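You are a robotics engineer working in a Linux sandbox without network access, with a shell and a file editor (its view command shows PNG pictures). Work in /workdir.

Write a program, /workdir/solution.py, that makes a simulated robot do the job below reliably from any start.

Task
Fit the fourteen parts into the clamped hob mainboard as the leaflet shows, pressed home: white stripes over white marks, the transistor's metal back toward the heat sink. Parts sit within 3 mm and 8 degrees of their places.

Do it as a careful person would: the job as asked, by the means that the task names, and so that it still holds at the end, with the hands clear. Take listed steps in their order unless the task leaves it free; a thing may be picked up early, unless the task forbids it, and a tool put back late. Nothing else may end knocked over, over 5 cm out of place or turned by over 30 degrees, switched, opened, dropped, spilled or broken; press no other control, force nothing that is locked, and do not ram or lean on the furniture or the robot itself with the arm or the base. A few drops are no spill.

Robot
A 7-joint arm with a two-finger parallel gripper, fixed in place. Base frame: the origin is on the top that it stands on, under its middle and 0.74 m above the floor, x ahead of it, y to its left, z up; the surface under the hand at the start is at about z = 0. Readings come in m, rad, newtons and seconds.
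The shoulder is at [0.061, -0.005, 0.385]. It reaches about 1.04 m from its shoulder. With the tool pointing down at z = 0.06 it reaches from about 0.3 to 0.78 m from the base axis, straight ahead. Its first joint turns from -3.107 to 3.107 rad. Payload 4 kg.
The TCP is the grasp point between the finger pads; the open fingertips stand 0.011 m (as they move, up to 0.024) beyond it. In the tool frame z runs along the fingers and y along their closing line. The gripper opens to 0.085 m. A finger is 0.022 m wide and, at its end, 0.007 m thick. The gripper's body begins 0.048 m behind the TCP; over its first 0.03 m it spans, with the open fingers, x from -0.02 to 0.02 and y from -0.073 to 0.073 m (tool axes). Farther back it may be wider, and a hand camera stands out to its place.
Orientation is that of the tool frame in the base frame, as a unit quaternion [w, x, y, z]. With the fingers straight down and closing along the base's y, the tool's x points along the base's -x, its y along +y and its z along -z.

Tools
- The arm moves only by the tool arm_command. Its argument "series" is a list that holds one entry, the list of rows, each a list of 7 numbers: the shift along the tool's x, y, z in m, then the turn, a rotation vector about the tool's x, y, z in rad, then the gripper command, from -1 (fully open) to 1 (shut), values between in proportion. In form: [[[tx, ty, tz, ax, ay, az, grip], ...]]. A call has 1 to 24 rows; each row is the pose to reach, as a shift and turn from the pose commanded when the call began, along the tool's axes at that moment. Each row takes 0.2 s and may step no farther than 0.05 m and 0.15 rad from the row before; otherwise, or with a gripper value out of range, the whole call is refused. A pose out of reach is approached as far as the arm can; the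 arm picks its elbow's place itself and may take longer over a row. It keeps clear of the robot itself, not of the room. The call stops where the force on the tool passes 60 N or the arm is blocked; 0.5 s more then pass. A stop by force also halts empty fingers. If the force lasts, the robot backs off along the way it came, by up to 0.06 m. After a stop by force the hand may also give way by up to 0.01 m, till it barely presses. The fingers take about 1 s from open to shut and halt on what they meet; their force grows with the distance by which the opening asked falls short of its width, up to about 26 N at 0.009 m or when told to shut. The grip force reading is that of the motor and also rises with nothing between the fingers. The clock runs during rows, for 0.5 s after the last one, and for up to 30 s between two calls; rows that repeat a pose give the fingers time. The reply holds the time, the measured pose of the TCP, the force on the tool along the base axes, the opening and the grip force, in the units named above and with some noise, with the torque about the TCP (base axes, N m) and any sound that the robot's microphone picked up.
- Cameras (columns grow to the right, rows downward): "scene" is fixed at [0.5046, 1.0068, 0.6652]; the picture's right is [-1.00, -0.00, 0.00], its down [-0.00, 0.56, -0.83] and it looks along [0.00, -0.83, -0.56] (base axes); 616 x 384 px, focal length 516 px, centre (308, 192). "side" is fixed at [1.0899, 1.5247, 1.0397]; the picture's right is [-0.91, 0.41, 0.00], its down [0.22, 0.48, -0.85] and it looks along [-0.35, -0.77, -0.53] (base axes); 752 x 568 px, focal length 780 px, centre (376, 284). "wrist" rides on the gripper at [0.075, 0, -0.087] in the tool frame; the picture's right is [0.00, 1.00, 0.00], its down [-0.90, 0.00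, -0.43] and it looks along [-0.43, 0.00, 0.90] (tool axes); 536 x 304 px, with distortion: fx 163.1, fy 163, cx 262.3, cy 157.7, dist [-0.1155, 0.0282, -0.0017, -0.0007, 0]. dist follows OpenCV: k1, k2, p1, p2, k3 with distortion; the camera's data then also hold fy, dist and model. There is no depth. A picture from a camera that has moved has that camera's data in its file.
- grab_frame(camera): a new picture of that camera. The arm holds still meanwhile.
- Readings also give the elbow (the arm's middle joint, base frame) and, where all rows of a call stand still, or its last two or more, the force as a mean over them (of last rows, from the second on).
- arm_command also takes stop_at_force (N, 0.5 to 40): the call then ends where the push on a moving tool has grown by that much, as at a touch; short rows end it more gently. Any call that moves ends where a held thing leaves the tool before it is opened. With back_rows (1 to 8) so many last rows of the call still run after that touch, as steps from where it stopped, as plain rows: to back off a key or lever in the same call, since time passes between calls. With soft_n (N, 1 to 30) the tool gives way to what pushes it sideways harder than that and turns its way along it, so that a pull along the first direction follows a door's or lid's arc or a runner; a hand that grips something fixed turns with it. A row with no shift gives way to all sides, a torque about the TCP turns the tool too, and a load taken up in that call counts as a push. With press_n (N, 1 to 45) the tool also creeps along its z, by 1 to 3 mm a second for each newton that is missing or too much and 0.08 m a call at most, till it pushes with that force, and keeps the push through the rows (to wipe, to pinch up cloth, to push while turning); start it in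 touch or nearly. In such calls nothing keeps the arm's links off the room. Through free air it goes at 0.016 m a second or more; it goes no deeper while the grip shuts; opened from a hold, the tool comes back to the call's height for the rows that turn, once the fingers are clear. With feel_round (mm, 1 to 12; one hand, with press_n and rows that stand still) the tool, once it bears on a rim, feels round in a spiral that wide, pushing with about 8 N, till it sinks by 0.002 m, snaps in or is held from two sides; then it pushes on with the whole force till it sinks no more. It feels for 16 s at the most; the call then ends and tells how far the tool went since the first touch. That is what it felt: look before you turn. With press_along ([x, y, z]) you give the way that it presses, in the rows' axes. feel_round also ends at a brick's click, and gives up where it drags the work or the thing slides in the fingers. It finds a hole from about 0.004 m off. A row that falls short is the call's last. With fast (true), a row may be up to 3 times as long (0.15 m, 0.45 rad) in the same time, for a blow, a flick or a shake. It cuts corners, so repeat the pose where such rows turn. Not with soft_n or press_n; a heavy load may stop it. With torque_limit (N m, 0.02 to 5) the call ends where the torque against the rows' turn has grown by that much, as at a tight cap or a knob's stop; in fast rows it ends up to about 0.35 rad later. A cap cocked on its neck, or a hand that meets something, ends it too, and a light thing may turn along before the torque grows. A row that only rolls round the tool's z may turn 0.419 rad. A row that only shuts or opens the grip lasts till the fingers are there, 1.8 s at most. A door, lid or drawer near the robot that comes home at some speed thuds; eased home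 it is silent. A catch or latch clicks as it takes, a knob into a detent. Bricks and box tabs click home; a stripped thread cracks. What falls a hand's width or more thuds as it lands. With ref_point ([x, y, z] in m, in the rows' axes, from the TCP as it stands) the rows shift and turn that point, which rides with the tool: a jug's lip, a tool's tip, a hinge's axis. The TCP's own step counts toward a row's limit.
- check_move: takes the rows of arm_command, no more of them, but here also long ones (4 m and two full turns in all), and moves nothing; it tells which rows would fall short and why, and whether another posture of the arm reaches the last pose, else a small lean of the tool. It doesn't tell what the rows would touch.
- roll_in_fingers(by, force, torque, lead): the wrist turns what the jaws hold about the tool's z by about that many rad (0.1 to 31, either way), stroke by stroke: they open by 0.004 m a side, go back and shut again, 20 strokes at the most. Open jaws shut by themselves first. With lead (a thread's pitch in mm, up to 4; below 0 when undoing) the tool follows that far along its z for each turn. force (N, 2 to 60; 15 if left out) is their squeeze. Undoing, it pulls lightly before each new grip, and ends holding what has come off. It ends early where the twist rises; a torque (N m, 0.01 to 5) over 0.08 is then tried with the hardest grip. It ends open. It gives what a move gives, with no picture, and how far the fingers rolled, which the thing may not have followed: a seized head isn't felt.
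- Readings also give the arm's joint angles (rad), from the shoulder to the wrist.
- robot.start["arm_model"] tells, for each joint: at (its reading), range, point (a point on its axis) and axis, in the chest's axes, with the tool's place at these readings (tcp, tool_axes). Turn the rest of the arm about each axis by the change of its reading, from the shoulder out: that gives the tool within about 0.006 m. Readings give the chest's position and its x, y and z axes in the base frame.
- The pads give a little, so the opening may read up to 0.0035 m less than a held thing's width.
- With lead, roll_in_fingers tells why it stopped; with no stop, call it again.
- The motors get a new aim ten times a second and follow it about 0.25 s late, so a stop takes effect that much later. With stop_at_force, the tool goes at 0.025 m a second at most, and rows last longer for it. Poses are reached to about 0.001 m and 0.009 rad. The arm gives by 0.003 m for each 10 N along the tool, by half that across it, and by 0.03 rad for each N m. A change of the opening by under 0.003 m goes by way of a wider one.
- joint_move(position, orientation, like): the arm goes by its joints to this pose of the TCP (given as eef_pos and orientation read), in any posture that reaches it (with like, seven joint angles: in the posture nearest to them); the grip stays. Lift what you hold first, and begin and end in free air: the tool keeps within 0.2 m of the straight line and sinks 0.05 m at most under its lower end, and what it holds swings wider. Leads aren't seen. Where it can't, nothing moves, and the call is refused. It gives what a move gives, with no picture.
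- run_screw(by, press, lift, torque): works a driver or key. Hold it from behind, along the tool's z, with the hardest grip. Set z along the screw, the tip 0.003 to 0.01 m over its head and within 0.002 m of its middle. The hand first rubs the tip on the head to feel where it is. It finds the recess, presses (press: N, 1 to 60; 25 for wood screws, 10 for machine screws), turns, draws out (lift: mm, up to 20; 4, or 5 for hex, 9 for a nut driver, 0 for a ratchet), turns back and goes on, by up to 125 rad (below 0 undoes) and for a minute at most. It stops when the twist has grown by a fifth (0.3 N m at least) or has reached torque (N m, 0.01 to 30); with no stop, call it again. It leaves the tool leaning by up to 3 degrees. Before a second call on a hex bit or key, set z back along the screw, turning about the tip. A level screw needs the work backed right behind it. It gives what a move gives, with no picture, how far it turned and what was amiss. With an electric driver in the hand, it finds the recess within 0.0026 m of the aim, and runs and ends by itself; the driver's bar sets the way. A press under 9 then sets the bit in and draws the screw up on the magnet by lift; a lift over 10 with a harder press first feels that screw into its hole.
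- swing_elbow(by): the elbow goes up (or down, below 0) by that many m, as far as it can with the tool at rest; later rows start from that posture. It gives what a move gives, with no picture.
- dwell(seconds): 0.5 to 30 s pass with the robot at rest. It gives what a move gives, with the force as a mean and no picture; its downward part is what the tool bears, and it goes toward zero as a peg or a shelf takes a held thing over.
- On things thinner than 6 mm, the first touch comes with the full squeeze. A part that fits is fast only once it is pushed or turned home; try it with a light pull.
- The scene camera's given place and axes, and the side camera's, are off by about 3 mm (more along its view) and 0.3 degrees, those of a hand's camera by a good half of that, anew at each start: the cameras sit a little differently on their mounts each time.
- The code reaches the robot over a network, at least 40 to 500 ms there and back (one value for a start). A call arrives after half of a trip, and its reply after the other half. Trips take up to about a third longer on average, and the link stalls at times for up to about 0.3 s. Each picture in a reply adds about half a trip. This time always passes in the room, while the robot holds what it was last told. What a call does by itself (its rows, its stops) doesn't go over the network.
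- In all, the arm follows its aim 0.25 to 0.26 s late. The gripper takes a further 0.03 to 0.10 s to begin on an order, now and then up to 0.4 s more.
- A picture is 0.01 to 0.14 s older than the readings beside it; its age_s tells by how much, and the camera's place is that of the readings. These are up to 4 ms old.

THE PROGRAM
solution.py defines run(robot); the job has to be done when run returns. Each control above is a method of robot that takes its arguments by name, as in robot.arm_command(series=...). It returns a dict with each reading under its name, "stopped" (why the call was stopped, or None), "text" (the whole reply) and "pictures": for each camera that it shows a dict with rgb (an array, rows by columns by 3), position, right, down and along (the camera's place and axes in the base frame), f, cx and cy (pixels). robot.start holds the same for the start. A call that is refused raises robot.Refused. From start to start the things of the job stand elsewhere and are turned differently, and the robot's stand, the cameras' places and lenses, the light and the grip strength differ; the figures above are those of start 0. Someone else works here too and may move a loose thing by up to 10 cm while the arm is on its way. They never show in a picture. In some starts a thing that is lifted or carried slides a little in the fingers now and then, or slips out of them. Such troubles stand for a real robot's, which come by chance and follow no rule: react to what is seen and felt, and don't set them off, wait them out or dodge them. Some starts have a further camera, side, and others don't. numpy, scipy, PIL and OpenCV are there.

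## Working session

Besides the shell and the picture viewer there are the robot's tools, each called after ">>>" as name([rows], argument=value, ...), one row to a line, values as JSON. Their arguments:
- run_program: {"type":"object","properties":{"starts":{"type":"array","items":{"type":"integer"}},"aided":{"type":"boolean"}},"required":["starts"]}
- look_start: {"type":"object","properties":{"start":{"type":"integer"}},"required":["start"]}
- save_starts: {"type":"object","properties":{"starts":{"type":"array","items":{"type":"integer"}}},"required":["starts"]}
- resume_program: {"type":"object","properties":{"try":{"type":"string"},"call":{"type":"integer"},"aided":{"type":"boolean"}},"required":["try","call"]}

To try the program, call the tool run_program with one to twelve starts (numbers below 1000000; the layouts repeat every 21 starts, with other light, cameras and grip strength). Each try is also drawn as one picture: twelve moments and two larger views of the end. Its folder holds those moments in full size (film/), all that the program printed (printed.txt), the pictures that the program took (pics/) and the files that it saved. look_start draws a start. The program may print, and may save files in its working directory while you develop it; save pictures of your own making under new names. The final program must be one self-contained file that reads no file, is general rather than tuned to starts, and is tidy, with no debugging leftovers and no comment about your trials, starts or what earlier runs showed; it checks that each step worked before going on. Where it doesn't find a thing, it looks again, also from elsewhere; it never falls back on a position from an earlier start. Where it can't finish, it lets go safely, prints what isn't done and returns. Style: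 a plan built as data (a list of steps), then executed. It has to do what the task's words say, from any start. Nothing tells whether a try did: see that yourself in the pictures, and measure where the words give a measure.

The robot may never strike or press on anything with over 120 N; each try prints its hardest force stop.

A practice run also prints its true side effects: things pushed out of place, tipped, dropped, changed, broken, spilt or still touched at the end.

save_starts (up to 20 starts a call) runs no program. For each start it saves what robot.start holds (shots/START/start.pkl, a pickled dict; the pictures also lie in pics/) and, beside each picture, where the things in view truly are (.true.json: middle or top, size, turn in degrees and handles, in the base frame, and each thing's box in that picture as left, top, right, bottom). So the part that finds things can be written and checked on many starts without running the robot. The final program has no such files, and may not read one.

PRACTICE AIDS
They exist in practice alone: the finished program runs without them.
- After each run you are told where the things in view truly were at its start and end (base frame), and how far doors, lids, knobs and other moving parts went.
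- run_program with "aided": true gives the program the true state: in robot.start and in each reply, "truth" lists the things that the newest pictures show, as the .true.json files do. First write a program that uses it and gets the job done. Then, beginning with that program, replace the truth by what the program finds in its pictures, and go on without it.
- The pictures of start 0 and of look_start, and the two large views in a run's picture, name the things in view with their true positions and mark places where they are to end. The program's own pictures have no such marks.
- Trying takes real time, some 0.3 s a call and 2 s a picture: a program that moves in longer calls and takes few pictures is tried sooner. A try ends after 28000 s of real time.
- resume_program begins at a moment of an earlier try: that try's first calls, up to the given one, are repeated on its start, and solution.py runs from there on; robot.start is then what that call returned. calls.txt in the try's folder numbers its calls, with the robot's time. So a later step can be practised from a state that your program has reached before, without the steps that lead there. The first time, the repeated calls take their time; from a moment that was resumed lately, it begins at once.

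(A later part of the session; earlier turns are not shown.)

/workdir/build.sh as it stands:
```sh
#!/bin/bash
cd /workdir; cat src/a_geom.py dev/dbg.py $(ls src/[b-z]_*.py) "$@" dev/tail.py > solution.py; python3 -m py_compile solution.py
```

```bash
cd /workdir && ./build.sh && wc -l src/*.py solution.py && cat src/a_geom.py src/b_parts.py
```

```text
    90 src/a_geom.py
   204 src/b_parts.py
   202 src/c_arm.py
   127 src/d_world.py
   217 src/e_board.py
   202 src/f_sight.py
   198 src/g_scene.py
   116 src/g_travel.py
   195 src/h_plan.py
   424 src/i_job.py
  2023 solution.py
  3998 total
import collections
import functools
import itertools
from dataclasses import dataclass, replace

import cv2
import numpy as np
from scipy.optimize import least_squares
from scipy.spatial import ConvexHull
from scipy.spatial.transform import Rotation

MM = 0.001
DEG = np.pi / 180
X, Y, Z = np.eye(3)


# ---------------------------------------------------------------- geometry

def unit(v):
    return np.asarray(v, float) / (np.linalg.norm(v) + 1e-12)


def turn(vector):
    return cv2.Rodrigues(np.asarray(vector, float))[0]


def turn_vector(R):
    return Rotation.from_matrix(R).as_rotvec()


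def wrap(angle):
    return (angle + np.pi) % (2 * np.pi) - np.pi


def frame(R=None, at=(0, 0, 0)):
    T = np.eye(4)
    T[:3, 3] = at
    if R is not None:
        T[:3, :3] = R
    return T


def inverse(T):
    return frame(T[:3, :3].T, -T[:3, :3].T @ T[:3, 3])


def apply(T, points):
    return np.asarray(points) @ T[:3, :3].T + T[:3, 3]


def shifted(T, by):
    return frame(T[:3, :3], T[:3, 3] + by)


def turned(T, vector, about):
    R = turn(vector)
    return frame(R @ T[:3, :3], about + R @ (T[:3, 3] - about))


def gap(A, B):
    """Distance and angle between two poses."""
    return np.linalg.norm(A[:3, 3] - B[:3, 3]), np.linalg.norm(turn_vector(A[:3, :3].T @ B[:3, :3]))


def between(A, B, s):
    R = A[:3, :3] @ turn(s * turn_vector(A[:3, :3].T @ B[:3, :3]))
    return frame(R, A[:3, 3] + s * (B[:3, 3] - A[:3, 3]))


def swing(a, b):
    """The smallest rotation that takes direction a to direction b."""
    axis = np.cross(a, b)
    angle = np.arctan2(np.linalg.norm(axis), np.dot(a, b))
    return turn(angle * unit(axis if angle < 3.1415 else np.cross(a, X if abs(a[0]) < 0.9 else Y)))


def lattice(*axes):
    return np.array(list(itertools.product(*axes)), float)


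def box_skin(low, high, step):
    """Points on the surface of a box."""
    points = lattice(*[np.linspace(a, b, int(np.ceil((b - a) / step)) + 1) for a, b in zip(low, high)])
    return points[(np.isclose(points, low) | np.isclose(points, high)).any(1)]


def tube_skin(radius, heights, count=14):
    angles = np.arange(count) * 2 * np.pi / count
    return np.array([[radius * np.cos(a), radius * np.sin(a), z] for z in heights for a in angles])



# ---------------------------------------------------------------- what things look like, in mm

PIN = 6 * MM
BOARD_SIZE = np.array([216, 133]) * MM
BOARD_TOP = 20 * MM
FOAM_SIZE = np.array([190, 146]) * MM
FOAM_TOP = 14 * MM
LEAFLET_FOOT = np.array([420, 193]) * MM
LEAFLET_SLANT = 27 * DEG
SHARP = ('black', 'brown', 'grey', 'white', 'yellow', 'green', 'blue', 'purple', 'mirror')


class Solid:
    """A convex prism of one paint: an outline across one axis, and its ends along that axis."""

    def __init__(self, paint, outline, low, high, axis=2):
        self.paint, self.ends = paint, np.array([low, high]) * MM
        self.outline = np.array(outline, float) * MM
        self.axes = np.eye(3)[[i for i in range(3) if i != axis] + [axis]]
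        self.edges = np.roll(self.outline, -1, 0) - self.outline
        self.out = np.array([unit(edge[::-1] * (1, -1)) for edge in self.edges])
        self.out *= np.sign(self.out[0] @ (self.outline[0] - self.outline.mean(0)))
        self.normals = np.vstack([np.c_[self.out, 0 * self.out[:, 0]], -Z, Z]) @ self.axes
        self.offsets = np.r_[(self.out * self.outline).sum(1), self.ends * (-1, 1)]
        self.corners = np.array([(*corner, end) for corner in self.outline for end in self.ends]) @ self.axes

    def patches(self, step):
        """Small pieces of the faces, and strips along their edges, as rows of middle and normal times area."""
        def spread(low, high):
            count = max(1, round(abs(high - low) / step))
            return low + (high - low) * (np.arange(count) + 0.5) / count

        def rows(flat, heights, normal, area):
            points = np.array([(*point, height) for point in flat for height in heights])
            return np.c_[points @ self.axes, np.tile(normal @ self.axes * area / len(points), (len(points), 1))]

        cap = lattice(*map(spread, self.outline.min(0), self.outline.max(0)))
        cap = cap[(cap @ self.out.T <= self.offsets[:-2]).all(1)]
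        lids, heights, tall = list(zip(self.ends[:, None], (-Z, Z))), spread(*self.ends), np.ptp(self.ends)
        faces, strips = [rows(cap, end, way, cv2.contourArea(np.float32(self.outline))) for end, way in lids], []
        for i, (corner, edge) in enumerate(zip(self.outline, self.edges)):
            length, out = np.linalg.norm(edge), np.r_[self.out[i], 0]
            line = corner + np.outer(spread(0, length), edge / length)
            faces.append(rows(line, heights, out, length * tall))
            strips += [rows(line, end, normal, length * MM) for end, way in lids for normal in (way, out)]
            if self.out[i] @ self.out[i - 1] < 0.8:
                strips += [rows([corner], heights, np.r_[self.out[k], 0], tall * MM) for k in (i, i - 1)]
        return [(self.paint, np.vstack(faces))] + [('edge', np.vstack(strips))] * (self.paint in SHARP)


def block(paint, length, width, low, high, x=0, y=0):
    return Solid(paint, np.array([(-1, -1), (1, -1), (1, 1), (-1, 1)]) * (length / 2, width / 2) + (x, y), low, high)


def arc(radius, start=0, end=337.5, count=16):
    angles = np.linspace(start, end, count) * DEG
    return radius * np.c_[np.cos(angles), np.sin(angles)]


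class Thing:
    """Solids that move together."""

    def __init__(self, solids, pose=None):
        self.solids, self.pose = solids, pose
        self.normals = np.vstack([solid.normals for solid in solids]).astype(np.float32)
        self.offsets = np.concatenate([solid.offsets for solid in solids]).astype(np.float32)
        self.starts = np.cumsum([0] + [len(solid.offsets) for solid in solids[:-1]])
        self.corners = np.vstack([solid.corners for solid in solids])
        self.centre = (self.corners.min(0) + self.corners.max(0)) / 2
        self.radius = np.linalg.norm(self.corners - self.centre, axis=1).max()

    def cast(self, eye, rays):
        """For rays from the eye, in the thing's own frame: how far along each it is met, by each solid."""
        along = self.normals @ rays.T.astype(np.float32) + np.float32(1e-12)
        reach = (self.offsets - self.normals @ eye.astype(np.float32))[:, None] / along
        enter = np.maximum.reduceat(np.where(along < 0, reach, -np.inf), self.starts)
        leave = np.minimum.reduceat(np.where(along < 0, np.inf, reach), self.starts)
        return np.where((enter < leave) & (enter > 0), enter, np.inf)

    def boxes(self):
        bounds = [(solid.corners.min(0), solid.corners.max(0)) for solid in self.solids]
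        return [(self.pose @ frame(at=(low + high) / 2), (high - low) / 2) for low, high in bounds]


class Part(Thing):
    """A part's own frame has its origin under the body's middle, z up and x along the board when it is fitted."""

    def __init__(self, name, seat, pins, solids, shape='box', turns=(0, 180), stands=False):
        self.name, self.shape, self.turns, self.stands = name, shape, turns, stands
        self.fitted, self.doubted, self.lost_at = False, False, None
        self.missed, self.failed, self.rested = [], [], []
        self.lead = 0.03 if turns == (0,) else 0.008
        self.seat = np.r_[np.array(seat) * MM, 0]
        body = np.vstack([solid.corners for solid in solids])
        self.size = np.r_[2 * np.abs(body[:, :2]).max(0), body[:, 2].max()]
        self.middle = Z * self.size[2] / 2
        pins = [np.append(pin, 0)[:2] for pin in pins]
        self.pins = np.array([(*pin, 0) for pin in pins]).reshape(-1, 3) * MM
        super().__init__(solids + [block('pin', 0.6, 0.6, -PIN / MM, -0.5, *pin) for pin in pins])
        self.paints = sorted({'edge'} | {solid.paint for solid in self.solids})
        self.fine, self.coarse = self.surface(self.radius / 14), self.surface(self.radius / 6)
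        areas = np.bincount(self.fine[2], np.linalg.norm(self.fine[1], axis=1), len(self.paints))
        weights = {paint: area * (1 if paint == 'black' else 3) for area, paint in zip(areas, self.paints) if paint in PAINTS}
        self.telling = [max(weights, key=weights.get)] + ['metal'] * ('mirror' in self.paints)
        self.hull = self.corners[ConvexHull(self.corners).vertices]
        self.skin = np.vstack([self.coarse[0][::4], self.hull])
        self.rests = self.balances()

    def boxes(self):
        return [(self.pose @ frame(at=self.middle), self.size / 2)]

    def lose(self, place):
        self.pose, self.fitted, self.lost_at = None, False, place

    def balances(self):
        """The directions in the part's frame that may point up when it lies still on a level surface."""
        planes = ConvexHull(self.hull).equations
        normals, heights = planes[:, :3], -planes[:, :3] @ self.middle - planes[:, 3]
        steady = ((normals * heights[:, None]) @ normals.T - heights < 1e-5).all(1)
        ups = [Z] if self.shape == 'rod' else [Z, -Z, Y, X] if self.shape == 'can' else [Z, -Z]
        for up in -normals[steady][np.argsort(heights[steady])] if self.shape != 'rod' else ():
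            if abs(up[2]) < 0.95 and all((turn(angle * DEG * Z) @ up) @ other < 0.9 for angle in self.turns for other in ups[2:]):
                ups.append(up)
        return ups

    def surface(self, step):
        """The middles, the normals times the areas, and the paints' numbers of patches that cover the part."""
        patches = [item for solid in self.solids for item in solid.patches(step)]
        paints = np.concatenate([[self.paints.index(paint)] * len(rows) for paint, rows in patches])
        points, areas = np.hsplit(np.vstack([rows for _, rows in patches]).astype(np.float32), 2)
        outside = points + 0.02 * MM * areas / np.linalg.norm(areas, axis=1, keepdims=True)
        bare = np.maximum.reduceat(outside @ self.normals.T - self.offsets, self.starts, 1).min(1) > 0
        return points[bare], areas[bare], paints[bare]


def printed_box(paint, length, width, height):
    return [block(paint, length, width, 0, height), block('print', 0.65 * length, 4.5, height - 0.1, height + 0.05)]


def can_capacitor(paint, radius, height):
    stripe = np.vstack([arc(radius + 0.2, 134, 226, 6), arc(0.62 * radius, 226, 134, 2)])
    return [Solid(paint, arc(radius), 0, height), Solid('white', stripe, 4, height + 0.05),
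            Solid('any', arc(0.6 * radius), 1, height + 0.1)]


def parts_list():
    """The parts in the leaflet's order, with their seats on the board."""
    return [
        Part('heat sink', (-56, 42), (-28, 28),
             [block('metal', 80, 28, 0, 5)] + [block(*fin, x) for x in np.linspace(-39.2, 39.2, 13)
                                               for fin in (('metal', 1.6, 27.8, 4, 31.9), ('ridge', 0.8, 28, 5, 32))], stands=True),
        Part('transistor', (-82, 23), (-5.4, 0, 5.4),
             [block('black', 16, 3.6, 0, 21, y=-0.7), block('mirror', 15.5, 1.4, 0, 20.9, y=1.8), block('ridge', 15, 0.6, 20, 21, y=1.8)], turns=(0,)),
        Part('rectifier', (-36, 23), (-12.5, -2.5, 5, 12.5),
             [Solid('brown', [(-15, 0), (15, 0), (15, 20), (-10, 20), (-15, 15)], -2.5, 2.5, 1)], turns=(0,)),
        Part('black capacitor', (80, 42), (-15, 15), printed_box('black', 36, 17, 28)),
        Part('ring choke', (24, 42), (-8, 8),
             [block('black', 26, 14, 0, 3), Solid('copper', arc(16.5) + (0, 19.5), -4.5, 4.5, 1),
              Solid('copper', arc(13.5) + (0, 19.5), -7.9, 7.9, 1), Solid('any', arc(7) + (0, 19.5), -8, 8, 1)], 'ring'),
        Part('transformer', (78, 0), ((-6, -6), (6, -6), (-6, 6), (6, 6)),
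             [block('black', 17, 17, 0, 2), block('black', 21, 7, 2, 21), block('red', 13.5, 19, 3.5, 18)], stands=True),
        Part('grey capacitor', (20, 0), (-13, 13), printed_box('grey', 32, 19, 30)),
        Part('control card', (-58, -6), (-12, 5, 12),
             [block('black', 30, 4, 0, 4), block('green', 40, 1.6, 4, 28), block('black', 18, 2, 11, 21, -5, -1.8),
              block('any', 10, 0.4, 9, 23, 11, -1)], turns=(0,)),
        Part('relay', (4, -42), (-6, 6), printed_box('white', 19, 16, 16)),
        Part('yellow capacitor', (-34, -42), (-10.5, 10.5), printed_box('yellow', 27, 13, 22)),
        Part('fuse', (-82, -42), (), [Solid(paint, arc(3.15, 0, 330, 12) + (0, 3.15), low, high, 0) for paint, low, high in
                                      (('metal', -16, -10), ('white', -10, 10), ('metal', 10, 16))], 'rod'),
        Part('buzzer', (93, -42), (-5, 5), [Solid('black', arc(8), 0, 14), Solid('brass', arc(1.9), 1, 14.05)], 'can'),
        Part('purple can', (64, -42), (-2.5, 2.5), can_capacitor('purple', 6, 21), 'can', turns=(0,)),
        Part('blue can', (36, -42), (-3.75, 3.75), can_capacitor('blue', 7.5, 25), 'can', turns=(0,)),
    ]


def board_solids():
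    return [block('slate', 253, 147, -20, -1.5), block('orange', 216, 133, -2, 0),
            *[block('any', 14, 14, -2, 3, x) for x in (-112, 112)], *[block('any', 7, 10, 0, 11, x, -42) for x in (-94, -70)],
            block('white', 9, 18, -1, 0.05, 29, -42), block('white', 8, 16, -1, 0.05, 58, -42)]


def foam_solids():
    length, width = FOAM_SIZE / MM
    return [block('pink', length, width, -2, 0), block('shade', length + 1, width + 1, -FOAM_TOP / MM, -1)]


def leaflet_solids():
    """A block whose front is the leaflet's slanting face."""
    return [block('any', LEAFLET_FOOT[0] / MM + 4, 174, 0, 302, y=84)]


def stand_solids():
    return [block('any', 220, 360, -5, 105, 20, 45), block('any', 120, 120, 0, 500, 60), block('any', 220, 220, 0, 60)]


def hand_solids(width):
    """Generous bounds of what the hand hides from its camera."""
    tip, inner = fingertip(width) / MM, width / 2 / MM
    fingers = [block('any', length, thick + 1, tip - 40, tip - short, y=side * (inner + back + thick / 2))
               for side in (-1, 1) for length, thick, back, short in ((23, 7, 0, -0.5), (16, 7, 7, 6))]
    return fingers + [Solid('any', [(-inner - 17, tip - 33), (inner + 17, tip - 33), (85, -66), (85, -80), (-85, -80), (-85, -66)],
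                            -20, 20, 0)]
```

```bash
cd /workdir && cat src/i_job.py | head -520
```

```text
# ---------------------------------------------------------------- the job

CLOSE = (0.065, 0.08, 0.1, 0.125, 0.16, 0.2, 0.26)
ATTEMPTS = 12
LIGHT_PUSH = 2.5


class Trouble(Exception):
    pass


class Job:
    def __init__(self, robot):
        self.robot, self.arm, self.scene = robot, Arm(robot), Scene()
        self.gains, self.mount, self.overview, self.surveys = np.ones(3), np.zeros(6), [], 0
        self.camera = inverse(self.arm.pose) @ Picture(robot.start['pictures']['wrist'], self.gains).pose

    # ---- looking

    def picture(self, balance=False):
        data = self.robot.grab_frame(camera='wrist')['pictures']['wrist']
        self.gains = white_balance(data['rgb']) if balance else self.gains
        return tag(Picture(data, self.gains, Thing(hand_solids(self.arm.width), self.arm.pose)).mounted(self.mount), self)

    def look(self, target, direction, radius, distances, cover=0.0, balance=False):
        """A picture of this place in a list, or none; all that is lower than the cover counts as in the way."""
        obstacles = self.scene.obstacles()
        obstacles.table += cover
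        goal = viewpoint(self.arm, self.camera, target, unit(direction), radius, distances, obstacles)
        if goal is None:
            debug('NO VIEW', target, direction)
            return []
        if not travel(self.arm, goal, obstacles, LOOK_OPENING):
            debug('NO TRAVEL', target, direction, self.arm.stopped)
            self.arm.rise(0.03)
            return []
        return [self.picture(balance)]

    def find_board(self):
        scene, arm = self.scene, self.arm
        data = self.robot.start['pictures']['scene']
        guesses = [pose[:3, 3] for vote, pose in boards_in(Picture(data, white_balance(data['rgb'])), (0.1, 0), 1.6) if vote > 0.55]
        guesses += [arm.kinematics.pose([azimuth, 0.38, 0, 0, 0, 0])[:3, 3] for azimuth in (0, -0.8, -1.6, 0.8, 1.6)]
        arm.rise(max(0, 0.34 - arm.aim[2, 3]))
        for place in guesses:
            for picture in self.look(place, Z, 0.13, (0.45,), 0.28, balance=True):
                vote, pose = boards_in(picture, place, 0.8)[0]
                debug('board', round(vote, 2), pose[:3, 3])
                if vote > 0.6:
                    scene.board.pose = pose
                    scene.tall.append(Thing([block('any', 3000, 100, 0, 900, y=300)], scene.floor()))
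                    return
        raise Trouble('the board is not to be seen')

    def map_table(self):
        """From high up, find the leaflet, the wall and the foam blocks."""
        self.overview = []
        for places in (((-0.42, 0.05), (0, 0), (0.42, 0.05)), ((0.38, 0.25), (0.3, -0.15), (-0.3, -0.15), (-0.38, 0.25))):
            for u, v in places:
                self.overview += self.look(apply(self.scene.floor(), (u, v, 0)), Z, 0.13, (0.42, 0.48), 0.28)
            if self.scene.map_out(self.overview):
                return
        if len(self.scene.tall) < 3:
            raise Trouble('the table is not to be seen')

    def measure_board(self):
        """Find the board's exact place and the camera's mounting error from the holes."""
        scene, holes = self.scene, np.vstack([part.pins + part.seat for part in self.scene.parts])
        for swerve in (0, 1.0, 2.0):
            pictures = self.look(scene.board.pose[:3, 3], Z, 0.09, (0.22, 0.26, 0.3), 0.05)
            for vote, pose in boards_in(pictures[0], scene.board.pose[:3, 3], 0.4)[:1] if pictures else ():
                scene.board.pose = pose if vote > 0.6 else scene.board.pose
            for u, way in ((-0.05, -0.35 * Y), (0.05, 0.4 * X), (0.03, -0.4 * Y), (-0.03, -0.4 * X)):
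                direction = scene.board.pose[:3, :3] @ (Z + turn(swerve * Z) @ way)
                pictures += self.look(apply(scene.board.pose, (u, 0, 0)), direction, 0.065, (0.14, 0.17, 0.21), 0.05)
            if len(pictures) > 2:
                board, mount, share = calibrate(pictures, scene.board.pose, holes)
                debug('CAL', board[:3, 3], mount * 1000, share)
                if share > 0.45:
                    scene.board.pose, self.mount = board, mount
                    return
        raise Trouble("the board's holes are not to be seen")

    def survey(self):
        """Look the table over and find all loose parts anew."""
        scene, pictures = self.scene, []
        if self.surveys:
            self.map_table()
        du, dv, lower = ((0, 0, 0), (0.05, 0.04, 0.04), (-0.05, -0.04, 0.04))[self.surveys % 3]
        self.surveys += 1
        for u, v in ((-0.14, -0.16), (-0.4, -0.16), (-0.4, 0.16), (-0.14, 0.08), (0.14, 0.08), (0.4, 0.16), (0.42, -0.08), (0.14, -0.12)):
            place = apply(scene.floor(), (u + du, v + dv, 0.01))
            pictures += self.look(place, Z, 0.07, np.array([0.21, 0.26, 0.33]) - lower, UNSEEN_HEIGHT * (self.surveys == 1))
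        for foam in scene.foams:
            front = turn(0.5 * np.sign(du) * Z) @ -scene.board.pose[:3, 1]
            pictures += self.look(foam.pose[:3, 3], Z + 0.9 * front, 0.07, (0.16, 0.2, 0.25), 0.05)
        scene.map_out([picture.mounted(self.mount) for picture in self.overview] + pictures)
        for part in scene.loose():
            part.lose(None if part.pose is None else apply(part.pose, part.middle))
        scene.spot(pictures, scene.loose())
        scene.find_clutter(pictures)
        note('survey', self, None, self.overview + pictures)
        debug('   errors', [(part.name, truth_text(scene, part, part.pose)[:28]) for part in scene.parts if part.pose is not None and truth_off(scene, part) > 0.008])
        debug('SURVEY', self.arm.reply['time'], len(pictures), [part.name for part in scene.parts if part.pose is None], len(scene.clutter))

    def search(self, part):
        """Look for a lost part round where it was last, and else all over the table."""
        place, part.lost_at = part.lost_at, None
        if place is not None:
            place, pictures = np.r_[place[:2], 0.01], []
            for lean in tube_skin(0.5, [1], 3):
                pictures += self.look(place, lean, 0.09, (0.19, 0.23, 0.28), 0.05)
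            self.scene.spot(pictures, [part], 0.22, place, (0.36, 0.36))
            note('search', self, part, pictures)
        if part.pose is None:
            self.survey()
        if part.pose is None:
            raise Trouble('it is not to be seen')

    def inspect(self, part):
        """Find the part's exact pose from close by, and correct those of its neighbours."""
        scene, pictures, guess = self.scene, [], None
        if part.pose is None:
            self.search(part)
        side = unit(part.pose[:3, 1 if part.shape != 'rod' and abs(part.pose[2, 2]) > 0.7 else 2] * (1, 1, 0))
        side = np.cross(Z, part.pose[:3, 0]) if part.shape == 'rod' else side
        for directions in ((Z, side, -side), (np.cross(Z, side), np.cross(side, Z))):
            for direction in directions:
                pictures += self.look(apply(part.pose, part.middle), direction + 0.8 * Z, part.radius, CLOSE)
            for _ in range(2):
                place = apply(part.pose, part.middle)
                guess = scene.judge(part, place, pictures, 5)
                if guess is None or guess.fit < 0.12:
                    break
                part.pose = guess.pose
                if np.linalg.norm(apply(part.pose, part.middle) - place) < 8 * MM:
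                    break
            debug('inspect', part.name, len(pictures), guess and (round(guess.fit, 2), round(guess.match, 2), round(guess.lead, 3), guess.leaning, pose_text(scene, part, guess.pose), truth_text(scene, part, guess.pose)))
            note('inspect', self, part, pictures)
            if guess is None or guess.fit < 0.12 or guess.match > 0.4 and guess.lead > part.lead and len(pictures) > 2:
                break
        place = apply(part.pose, part.middle)
        if guess is None or guess.fit < 0.2 or guess.match < 0.22 or guess.match < 0.45 and scene.mistaken(part, guess, pictures):
            part.lose(place if all(np.linalg.norm(place - other) > 0.03 for other in part.missed) else None)
            part.missed.append(place)
            raise Trouble('it is not where it seemed to be')
        doubtful = [other for other in scene.loose() if other is not part]
        for other in scene.loose_near(part.pose, part, 0.06):
            better = scene.judge(other, apply(other.pose, other.middle), pictures, 3)
            if better and better.fit > 0.3:
                other.pose = better.pose
                doubtful.remove(other)
        before = [other.pose for other in doubtful]
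        scene.spot(pictures, doubtful, 0.33, place, (0.14, 0.14))
        [debug('RELOCATED', other.name, pose_text(scene, other, other.pose), truth_text(scene, other, other.pose)) for other, pose in zip(doubtful, before) if other.pose is not pose]
        return guess

    # ---- handling

    def approach(self, goal, obstacles, opening=None, load=()):
        """Bring the tool to rest straight above the goal, clear of everything."""
        arm = self.arm
        points = np.vstack([HAND, finger_points(arm.width if opening is None else opening), np.reshape(load, (-1, 3))])
        hover = obstacles.above(goal, points, 10 * MM)
        if not travel(arm, hover, obstacles, opening, load, [goal]):
            raise Trouble(arm.stopped or 'the arm finds no way there')
        return hover[2, 3] - goal[2, 3]

    def descend(self, goal, point, heights, force=3):
        """Bring this point of the tool down to these heights over its goal in turn; tells whether nothing was met."""
        for height in heights:
            ok = self.arm.steer(shifted(goal, Z * height * MM), point, step=4 * MM, stop_at_force=force)
            debug('  descend', height, (-self.arm.miss(goal, point) * 1000).round(1), round(gap(goal, self.arm.pose)[1], 3), ok)
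            if not ok:
                return False
        return True

    def pick(self, part, move):
        """Take the part up; gives its pose in the tool's frame."""
        arm, grip, goal = self.arm, move.grip, move.source @ move.grip.hand
        opening, tips = min(grip.width + 2 * move.play, STROKE), Z * fingertip(grip.width)
        rise = self.approach(goal, self.scene.obstacles(), opening)
        match = self.scene.match(part, part.pose, [self.picture()])
        debug('hover', match, arm.width, opening)
        part.doubted = match is not None and match < 0.05 and not part.doubted
        if part.doubted:
            raise Trouble('it has been moved')
        self.descend(goal, tips, (rise / MM - 5, 3, 0))
        if arm.pose[2, 3] > goal[2, 3] + 3 * MM:
            debug('early', (arm.pose[:3, 3] - goal[:3, 3]) * 1000, arm.force)
            arm.rise(rise)
            raise Trouble('the fingers met something')
        if not arm.stopped and np.linalg.norm(arm.miss(goal, tips)) > 0.6 * MM:
            self.descend(goal, tips, [0])
        arm.open_to(0, wait=1)
        arm.snapped = False
        off = inverse(goal) @ arm.pose
        debug('shut', arm.width, grip.width, off[:3, 3] * 1000, arm.force)
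        if not -3.5 * MM - PIN * abs(grip.hand[2, 1]) < arm.width - grip.width < 3 * MM:
            arm.open_to(max(opening, arm.width + 4 * MM))
            arm.rise(rise)
            raise Trouble('the fingers did not shut on it as they should')
        arm.rise(rise)
        return inverse(grip.hand @ frame(turn(turn_vector(off[:3, :3]) * Y), off[:3, 3] * (1, 0, 1)))

    def carry(self, part, held, pose):
        """Bring the held part to rest above this pose; gives the tool's pose for it, and the height above that."""
        self.check_hold(part)
        goal = pose @ inverse(held)
        try:
            return goal, self.approach(goal, self.scene.obstacles([part]), load=apply(held, part.skin))
        finally:
            self.check_hold(part)

    def check_hold(self, part):
        if self.arm.width < 1.5 * MM or 'left the tool' in str(self.arm.stopped):
            part.lose(self.arm.pose[:3, 3])
            self.arm.open_to(LOOK_OPENING)
            self.arm.rise(0.02)
            raise Trouble('it slipped out of the fingers')

    def let_go(self, play, rise):
        arm = self.arm
        arm.ease_off(LIGHT_PUSH if arm.snapped else 0.5)
        arm.open_to(min(arm.width + 2 * play + MM, STROKE))
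        arm.rise(rise)

    def set_down(self, part, held, move):
        goal, rise = self.carry(part, held, move.goal)
        if self.descend(goal, apply(held, part.middle), [2], 2):
            self.arm.move(shifted(self.arm.aim, -12 * MM * Z), step=MM, rest=0, stop_at_force=2)
        debug('down', (self.arm.pose[:3, 3] - goal[:3, 3]) * 1000, self.arm.force, self.arm.stopped)
        part.pose = self.arm.pose @ held
        self.let_go(PLAY, rise)

    def slide(self, way, reach):
        """Slide the pins lightly over the board for this far; tells whether they sink or are held up before that."""
        arm = self.arm
        start, level = arm.pose[:3, 3] @ way, arm.pose[2, 3]
        for _ in range(4 + int(reach / MM)):
            arm.press(LIGHT_PUSH, 4, 1.1 * MM * way)
            level = max(level, arm.pose[2, 3])
            debug('  slide', (-arm.miss(*self.dbg[:2]) * 1000 @ self.dbg[2]).round(1), (arm.force @ self.dbg[2]).round(1), arm.reply['wrist_torque'][2])
            if level - arm.pose[2, 3] > 0.9 * MM or -arm.force @ way > 1.6 + 0.45 * arm.force[2]:
                return True
            if arm.pose[:3, 3] @ way - start > reach:
                break
        return False

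    def caught(self, across):
        """Press on the pins; tells whether they snap home, or stand in holes that hold them from both sides."""
        arm = self.arm
        arm.ease_off(LIGHT_PUSH)
        arm.press(9)
        debug('pressed', (-arm.miss(*self.dbg[:2]) * 1000 @ self.dbg[2]).round(1), (arm.force @ self.dbg[2]).round(1), arm.reply['wrist_torque'][2], arm.snapped)
        if not arm.snapped:
            arm.ease_off(LIGHT_PUSH)
        return arm.snapped or self.slide(across, 1.8 * MM) and self.slide(-across, 2.6 * MM)

    def feel_holes(self, home, pins, firm):
        """Set the pins down where their holes should be, and feel round for them; tells whether they are in."""
        arm, across = self.arm, unit(home[:3, 1] * (1, 1, 0))
        ahead = np.cross(Z, across)
        self.dbg = home, pins, np.c_[across, ahead, Z]
        if self.descend(home, pins, (max(-arm.miss(home, pins)[2] / MM, 13), 9)):
            arm.move(shifted(arm.aim, -10 * MM * Z), step=0.7 * MM, rest=0, stop_at_force=2.5)
        debug('touch', (-arm.miss(*self.dbg[:2]) * 1000 @ self.dbg[2]).round(1), bool(arm.stopped))
        if firm and (arm.press(9) or arm.press(12, 3, feel_round=4)):
            debug('firm', (-arm.miss(*self.dbg[:2]) * 1000 @ self.dbg[2]).round(1), arm.reply['text'].split('time:')[0][:150])
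            return True
        if self.caught(across):
            return True
        for place in (0 * ahead, 4 * MM * ahead, -4 * MM * ahead):
            way = (arm.miss(home, pins) + place) * (1, 1, 0)
            if self.slide(unit(way), np.linalg.norm(way) - 0.5 * MM) and self.caught(across):
                return True
        return False

    def push_home(self, part, seat):
        """Press the part that stands in its holes or on its clips home with the shut fingertips."""
        arm = self.arm
        home, tip = Planner(self.scene, arm.kinematics, part).pressing(seat, arm.aim)
        rise = self.approach(home, self.scene.obstacles(), 0)
        if self.descend(home, tip, (rise / MM, -arm.miss(home, tip)[2] / MM - 6)):
            arm.move(shifted(arm.aim, Z * arm.miss(home, tip)[2]), step=MM, rest=0, stop_at_force=2.5)
        debug('top touch', (-arm.miss(home, tip) * 1000).round(1), bool(arm.stopped), round(np.arccos(-home[2, 2]) / DEG))
        for force, options in ((10, {}), (14, {'feel_round': 1.5}), (22, {}), (30, {})) if arm.stopped else ():
            if not arm.snapped and arm.miss(home, tip)[2] < MM:
                arm.press(force, **options)
                debug('top press', force, (-arm.miss(home, tip) * 1000).round(1), arm.force, arm.snapped)
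        arm.rise(rise + max(arm.force[2], 0) / STIFFNESS)

    def finish(self, part, seat):
        """Press the released part home unless it has snapped in already."""
        if not self.arm.snapped:
            self.push_home(part, seat)
        if not self.arm.snapped:
            raise Trouble('it did not snap home')
        part.pose, part.fitted = seat, True

    def plug_in(self, part, held, move):
        """Feel the pins into their holes and press the part home."""
        arm, seat, pins = self.arm, move.goal, apply(held, -PIN * Z)
        home, rise = self.carry(part, held, seat)
        inhand(self, part, held)
        if not self.feel_holes(home, pins, move.grip.hold > 2.2):
            arm.ease_off()
            arm.rise(rise)
            inhand(self, part, held)
            raise Trouble('the pins do not find their holes')
        part.pose = shifted(seat, Z * PIN * (not arm.snapped))
        self.let_go(TIGHT_PLAY, rise)
        self.finish(part, seat)

    def clip_in(self, part, held, move):
        """Lay the fuse on its clips and press it in."""
        arm, over = self.arm, move.goal
        goal, rise = self.carry(part, held, over)
        if self.descend(goal, apply(held, part.middle), (7, 4, 3)):
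            arm.move(shifted(arm.aim, -8 * MM * Z), step=MM, rest=0, stop_at_force=2)
        debug('on clips', (arm.pose[:3, 3] - goal[:3, 3]) * 1000, arm.force)
        part.pose = shifted(over, -2 * MM * Z)
        self.let_go(TIGHT_PLAY, rise)
        self.finish(part, shifted(self.scene.seats(part)[0], 2 * MM * Z))

    def transfer(self, part, move, finish):
        """Pick the part up and finish with it; if that fails, it goes back to where it was."""
        origin = part.pose
        debug('move', part.name, finish.__name__, round(move.score, 1), round(move.grip.hold, 1), move.grip.width, move.play, (move.grip.hand[:3, :3]).round(1)[:, 1:].T.tolist(), pose_text(self.scene, part, move.goal))
        part.failed.append(move.grip.hand[:3, :3])
        held = self.pick(part, move)
        try:
            finish(part, held, move)
        except Trouble:
            if self.arm.grip == 1 and self.arm.width > 1.5 * MM:
                self.set_down(part, held, replace(move, goal=origin))
            raise
        part.failed.pop()

    def work_loose(self, part, inward):
        """A part that sticks in a foam block's edge would lift the block; tip it slowly over onto the block instead."""
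        arm = self.arm
        side = max((X, -X, Y, -Y), key=lambda side: part.pose[:3, :3] @ side @ inward)
        inward, width = unit(part.pose[:3, :3] @ side * (1, 1, 0)), abs(np.cross(Z, side) @ part.size)
        pivot = np.r_[apply(part.pose, part.middle)[:2], FOAM_TOP + MM] + inward * abs(side @ part.size) / 2
        axis, corner = np.cross(Z, inward), np.array([-PAD / 2, 0, fingertip(width)])
        R = turn(13 * DEG * axis) @ np.stack([-inward, axis, -Z], 1)
        for deeper in (1, 4, 8):
            goal = frame(R, pivot + 3 * MM * Z + deeper * MM * inward - R @ corner)
            rise = self.approach(goal, self.scene.obstacles(), width + 2 * PLAY + MM)
            if self.descend(goal, corner, (rise / MM, 4, 0)):
                arm.open_to(0, wait=1)
                for _ in range(4 * (abs(arm.width - width) < 3 * MM)):
                    poses = [turned(arm.aim, angle * DEG * axis, pivot) for angle in np.linspace(0, 8, 22)]
                    arm.follow(poses, press_n=5, press_along=(-arm.aim[2, :3]).tolist())
                    debug('tipping', TRUTH.get(TN[part.name]), arm.reply['wrist_torque'])
            self.let_go(PLAY, 0.03)
        part.pose = turned(part.pose, 90 * DEG * axis, pivot)

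    def set_aside(self, part, on_side=False):
        move = Planner(self.scene, self.arm.kinematics, part).staging(on_side)
        if move:
            self.transfer(part, move, self.set_down)
            part.failed = []
            part.rested.append(move.goal[2, :3])
        return move is not None

    def advance(self, part):
        """Bring the part one move nearer to being fitted."""
        scene, seat = self.scene, self.scene.seats(part)[0]
        for other in scene.loose_near(seat, part, 14 * MM)[:1]:
            self.inspect(other)
            if other in scene.loose_near(seat, part, 14 * MM) and self.set_aside(other):
                return
        guess = self.inspect(part)
        if (inward := scene.edge_holding(part)) is not None:
            return self.work_loose(part, inward)
        blind = part.shape == 'can' and part.pose[2, 2] > 0.9 and guess.lead < 0.02
        askew = guess.leaning and (abs(part.pose[2, 0]) > 0.1 or part.shape == 'can')
        planner = Planner(scene, self.arm.kinematics, part)
        moves = [] if askew or blind else planner.fittings(part.pose, planner.obstacles)
        if (not moves or moves[0].score < 6) and self.set_aside(part, blind):
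            return
        if moves:
            return self.transfer(part, moves[0], self.clip_in if part.shape == 'rod' else self.plug_in)
        for other in scene.loose_near(part.pose, part, 0.05) + scene.loose_near(seat, part, 0.05):
            self.inspect(other)
            if self.set_aside(other):
                return
        part.lose(None)
        raise Trouble('the fingers find no hold on it')

    def fit(self, name):
        part = next(part for part in self.scene.parts if part.name == name)
        for _ in range(ATTEMPTS):
            debug('=====', name, self.arm.reply['time'])
            try:
                self.advance(part)
            except Trouble as trouble:
                print(f'{name}: {trouble}; trying again')
                debug('TROUBLE', trouble)
            if part.fitted:
                return
        raise Trouble(f'the {name} is not fitted')

    def withdraw(self):
        self.arm.rise(max(0, 0.16 - self.arm.aim[2, 3]))


def run(robot):
    job = Job(robot)
    plan = [(job.find_board,), (job.map_table,), (job.measure_board,), (job.survey,),
            *[(job.fit, part.name) for part in job.scene.parts]]
    for action, *arguments in plan:
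        try:
            action(*arguments)
        except Trouble as trouble:
            print(f'Not done: {trouble}')
            if action != job.fit:
                break
    job.withdraw()
    print('Not fitted:', [part.name for part in job.scene.parts if not part.fitted])
```

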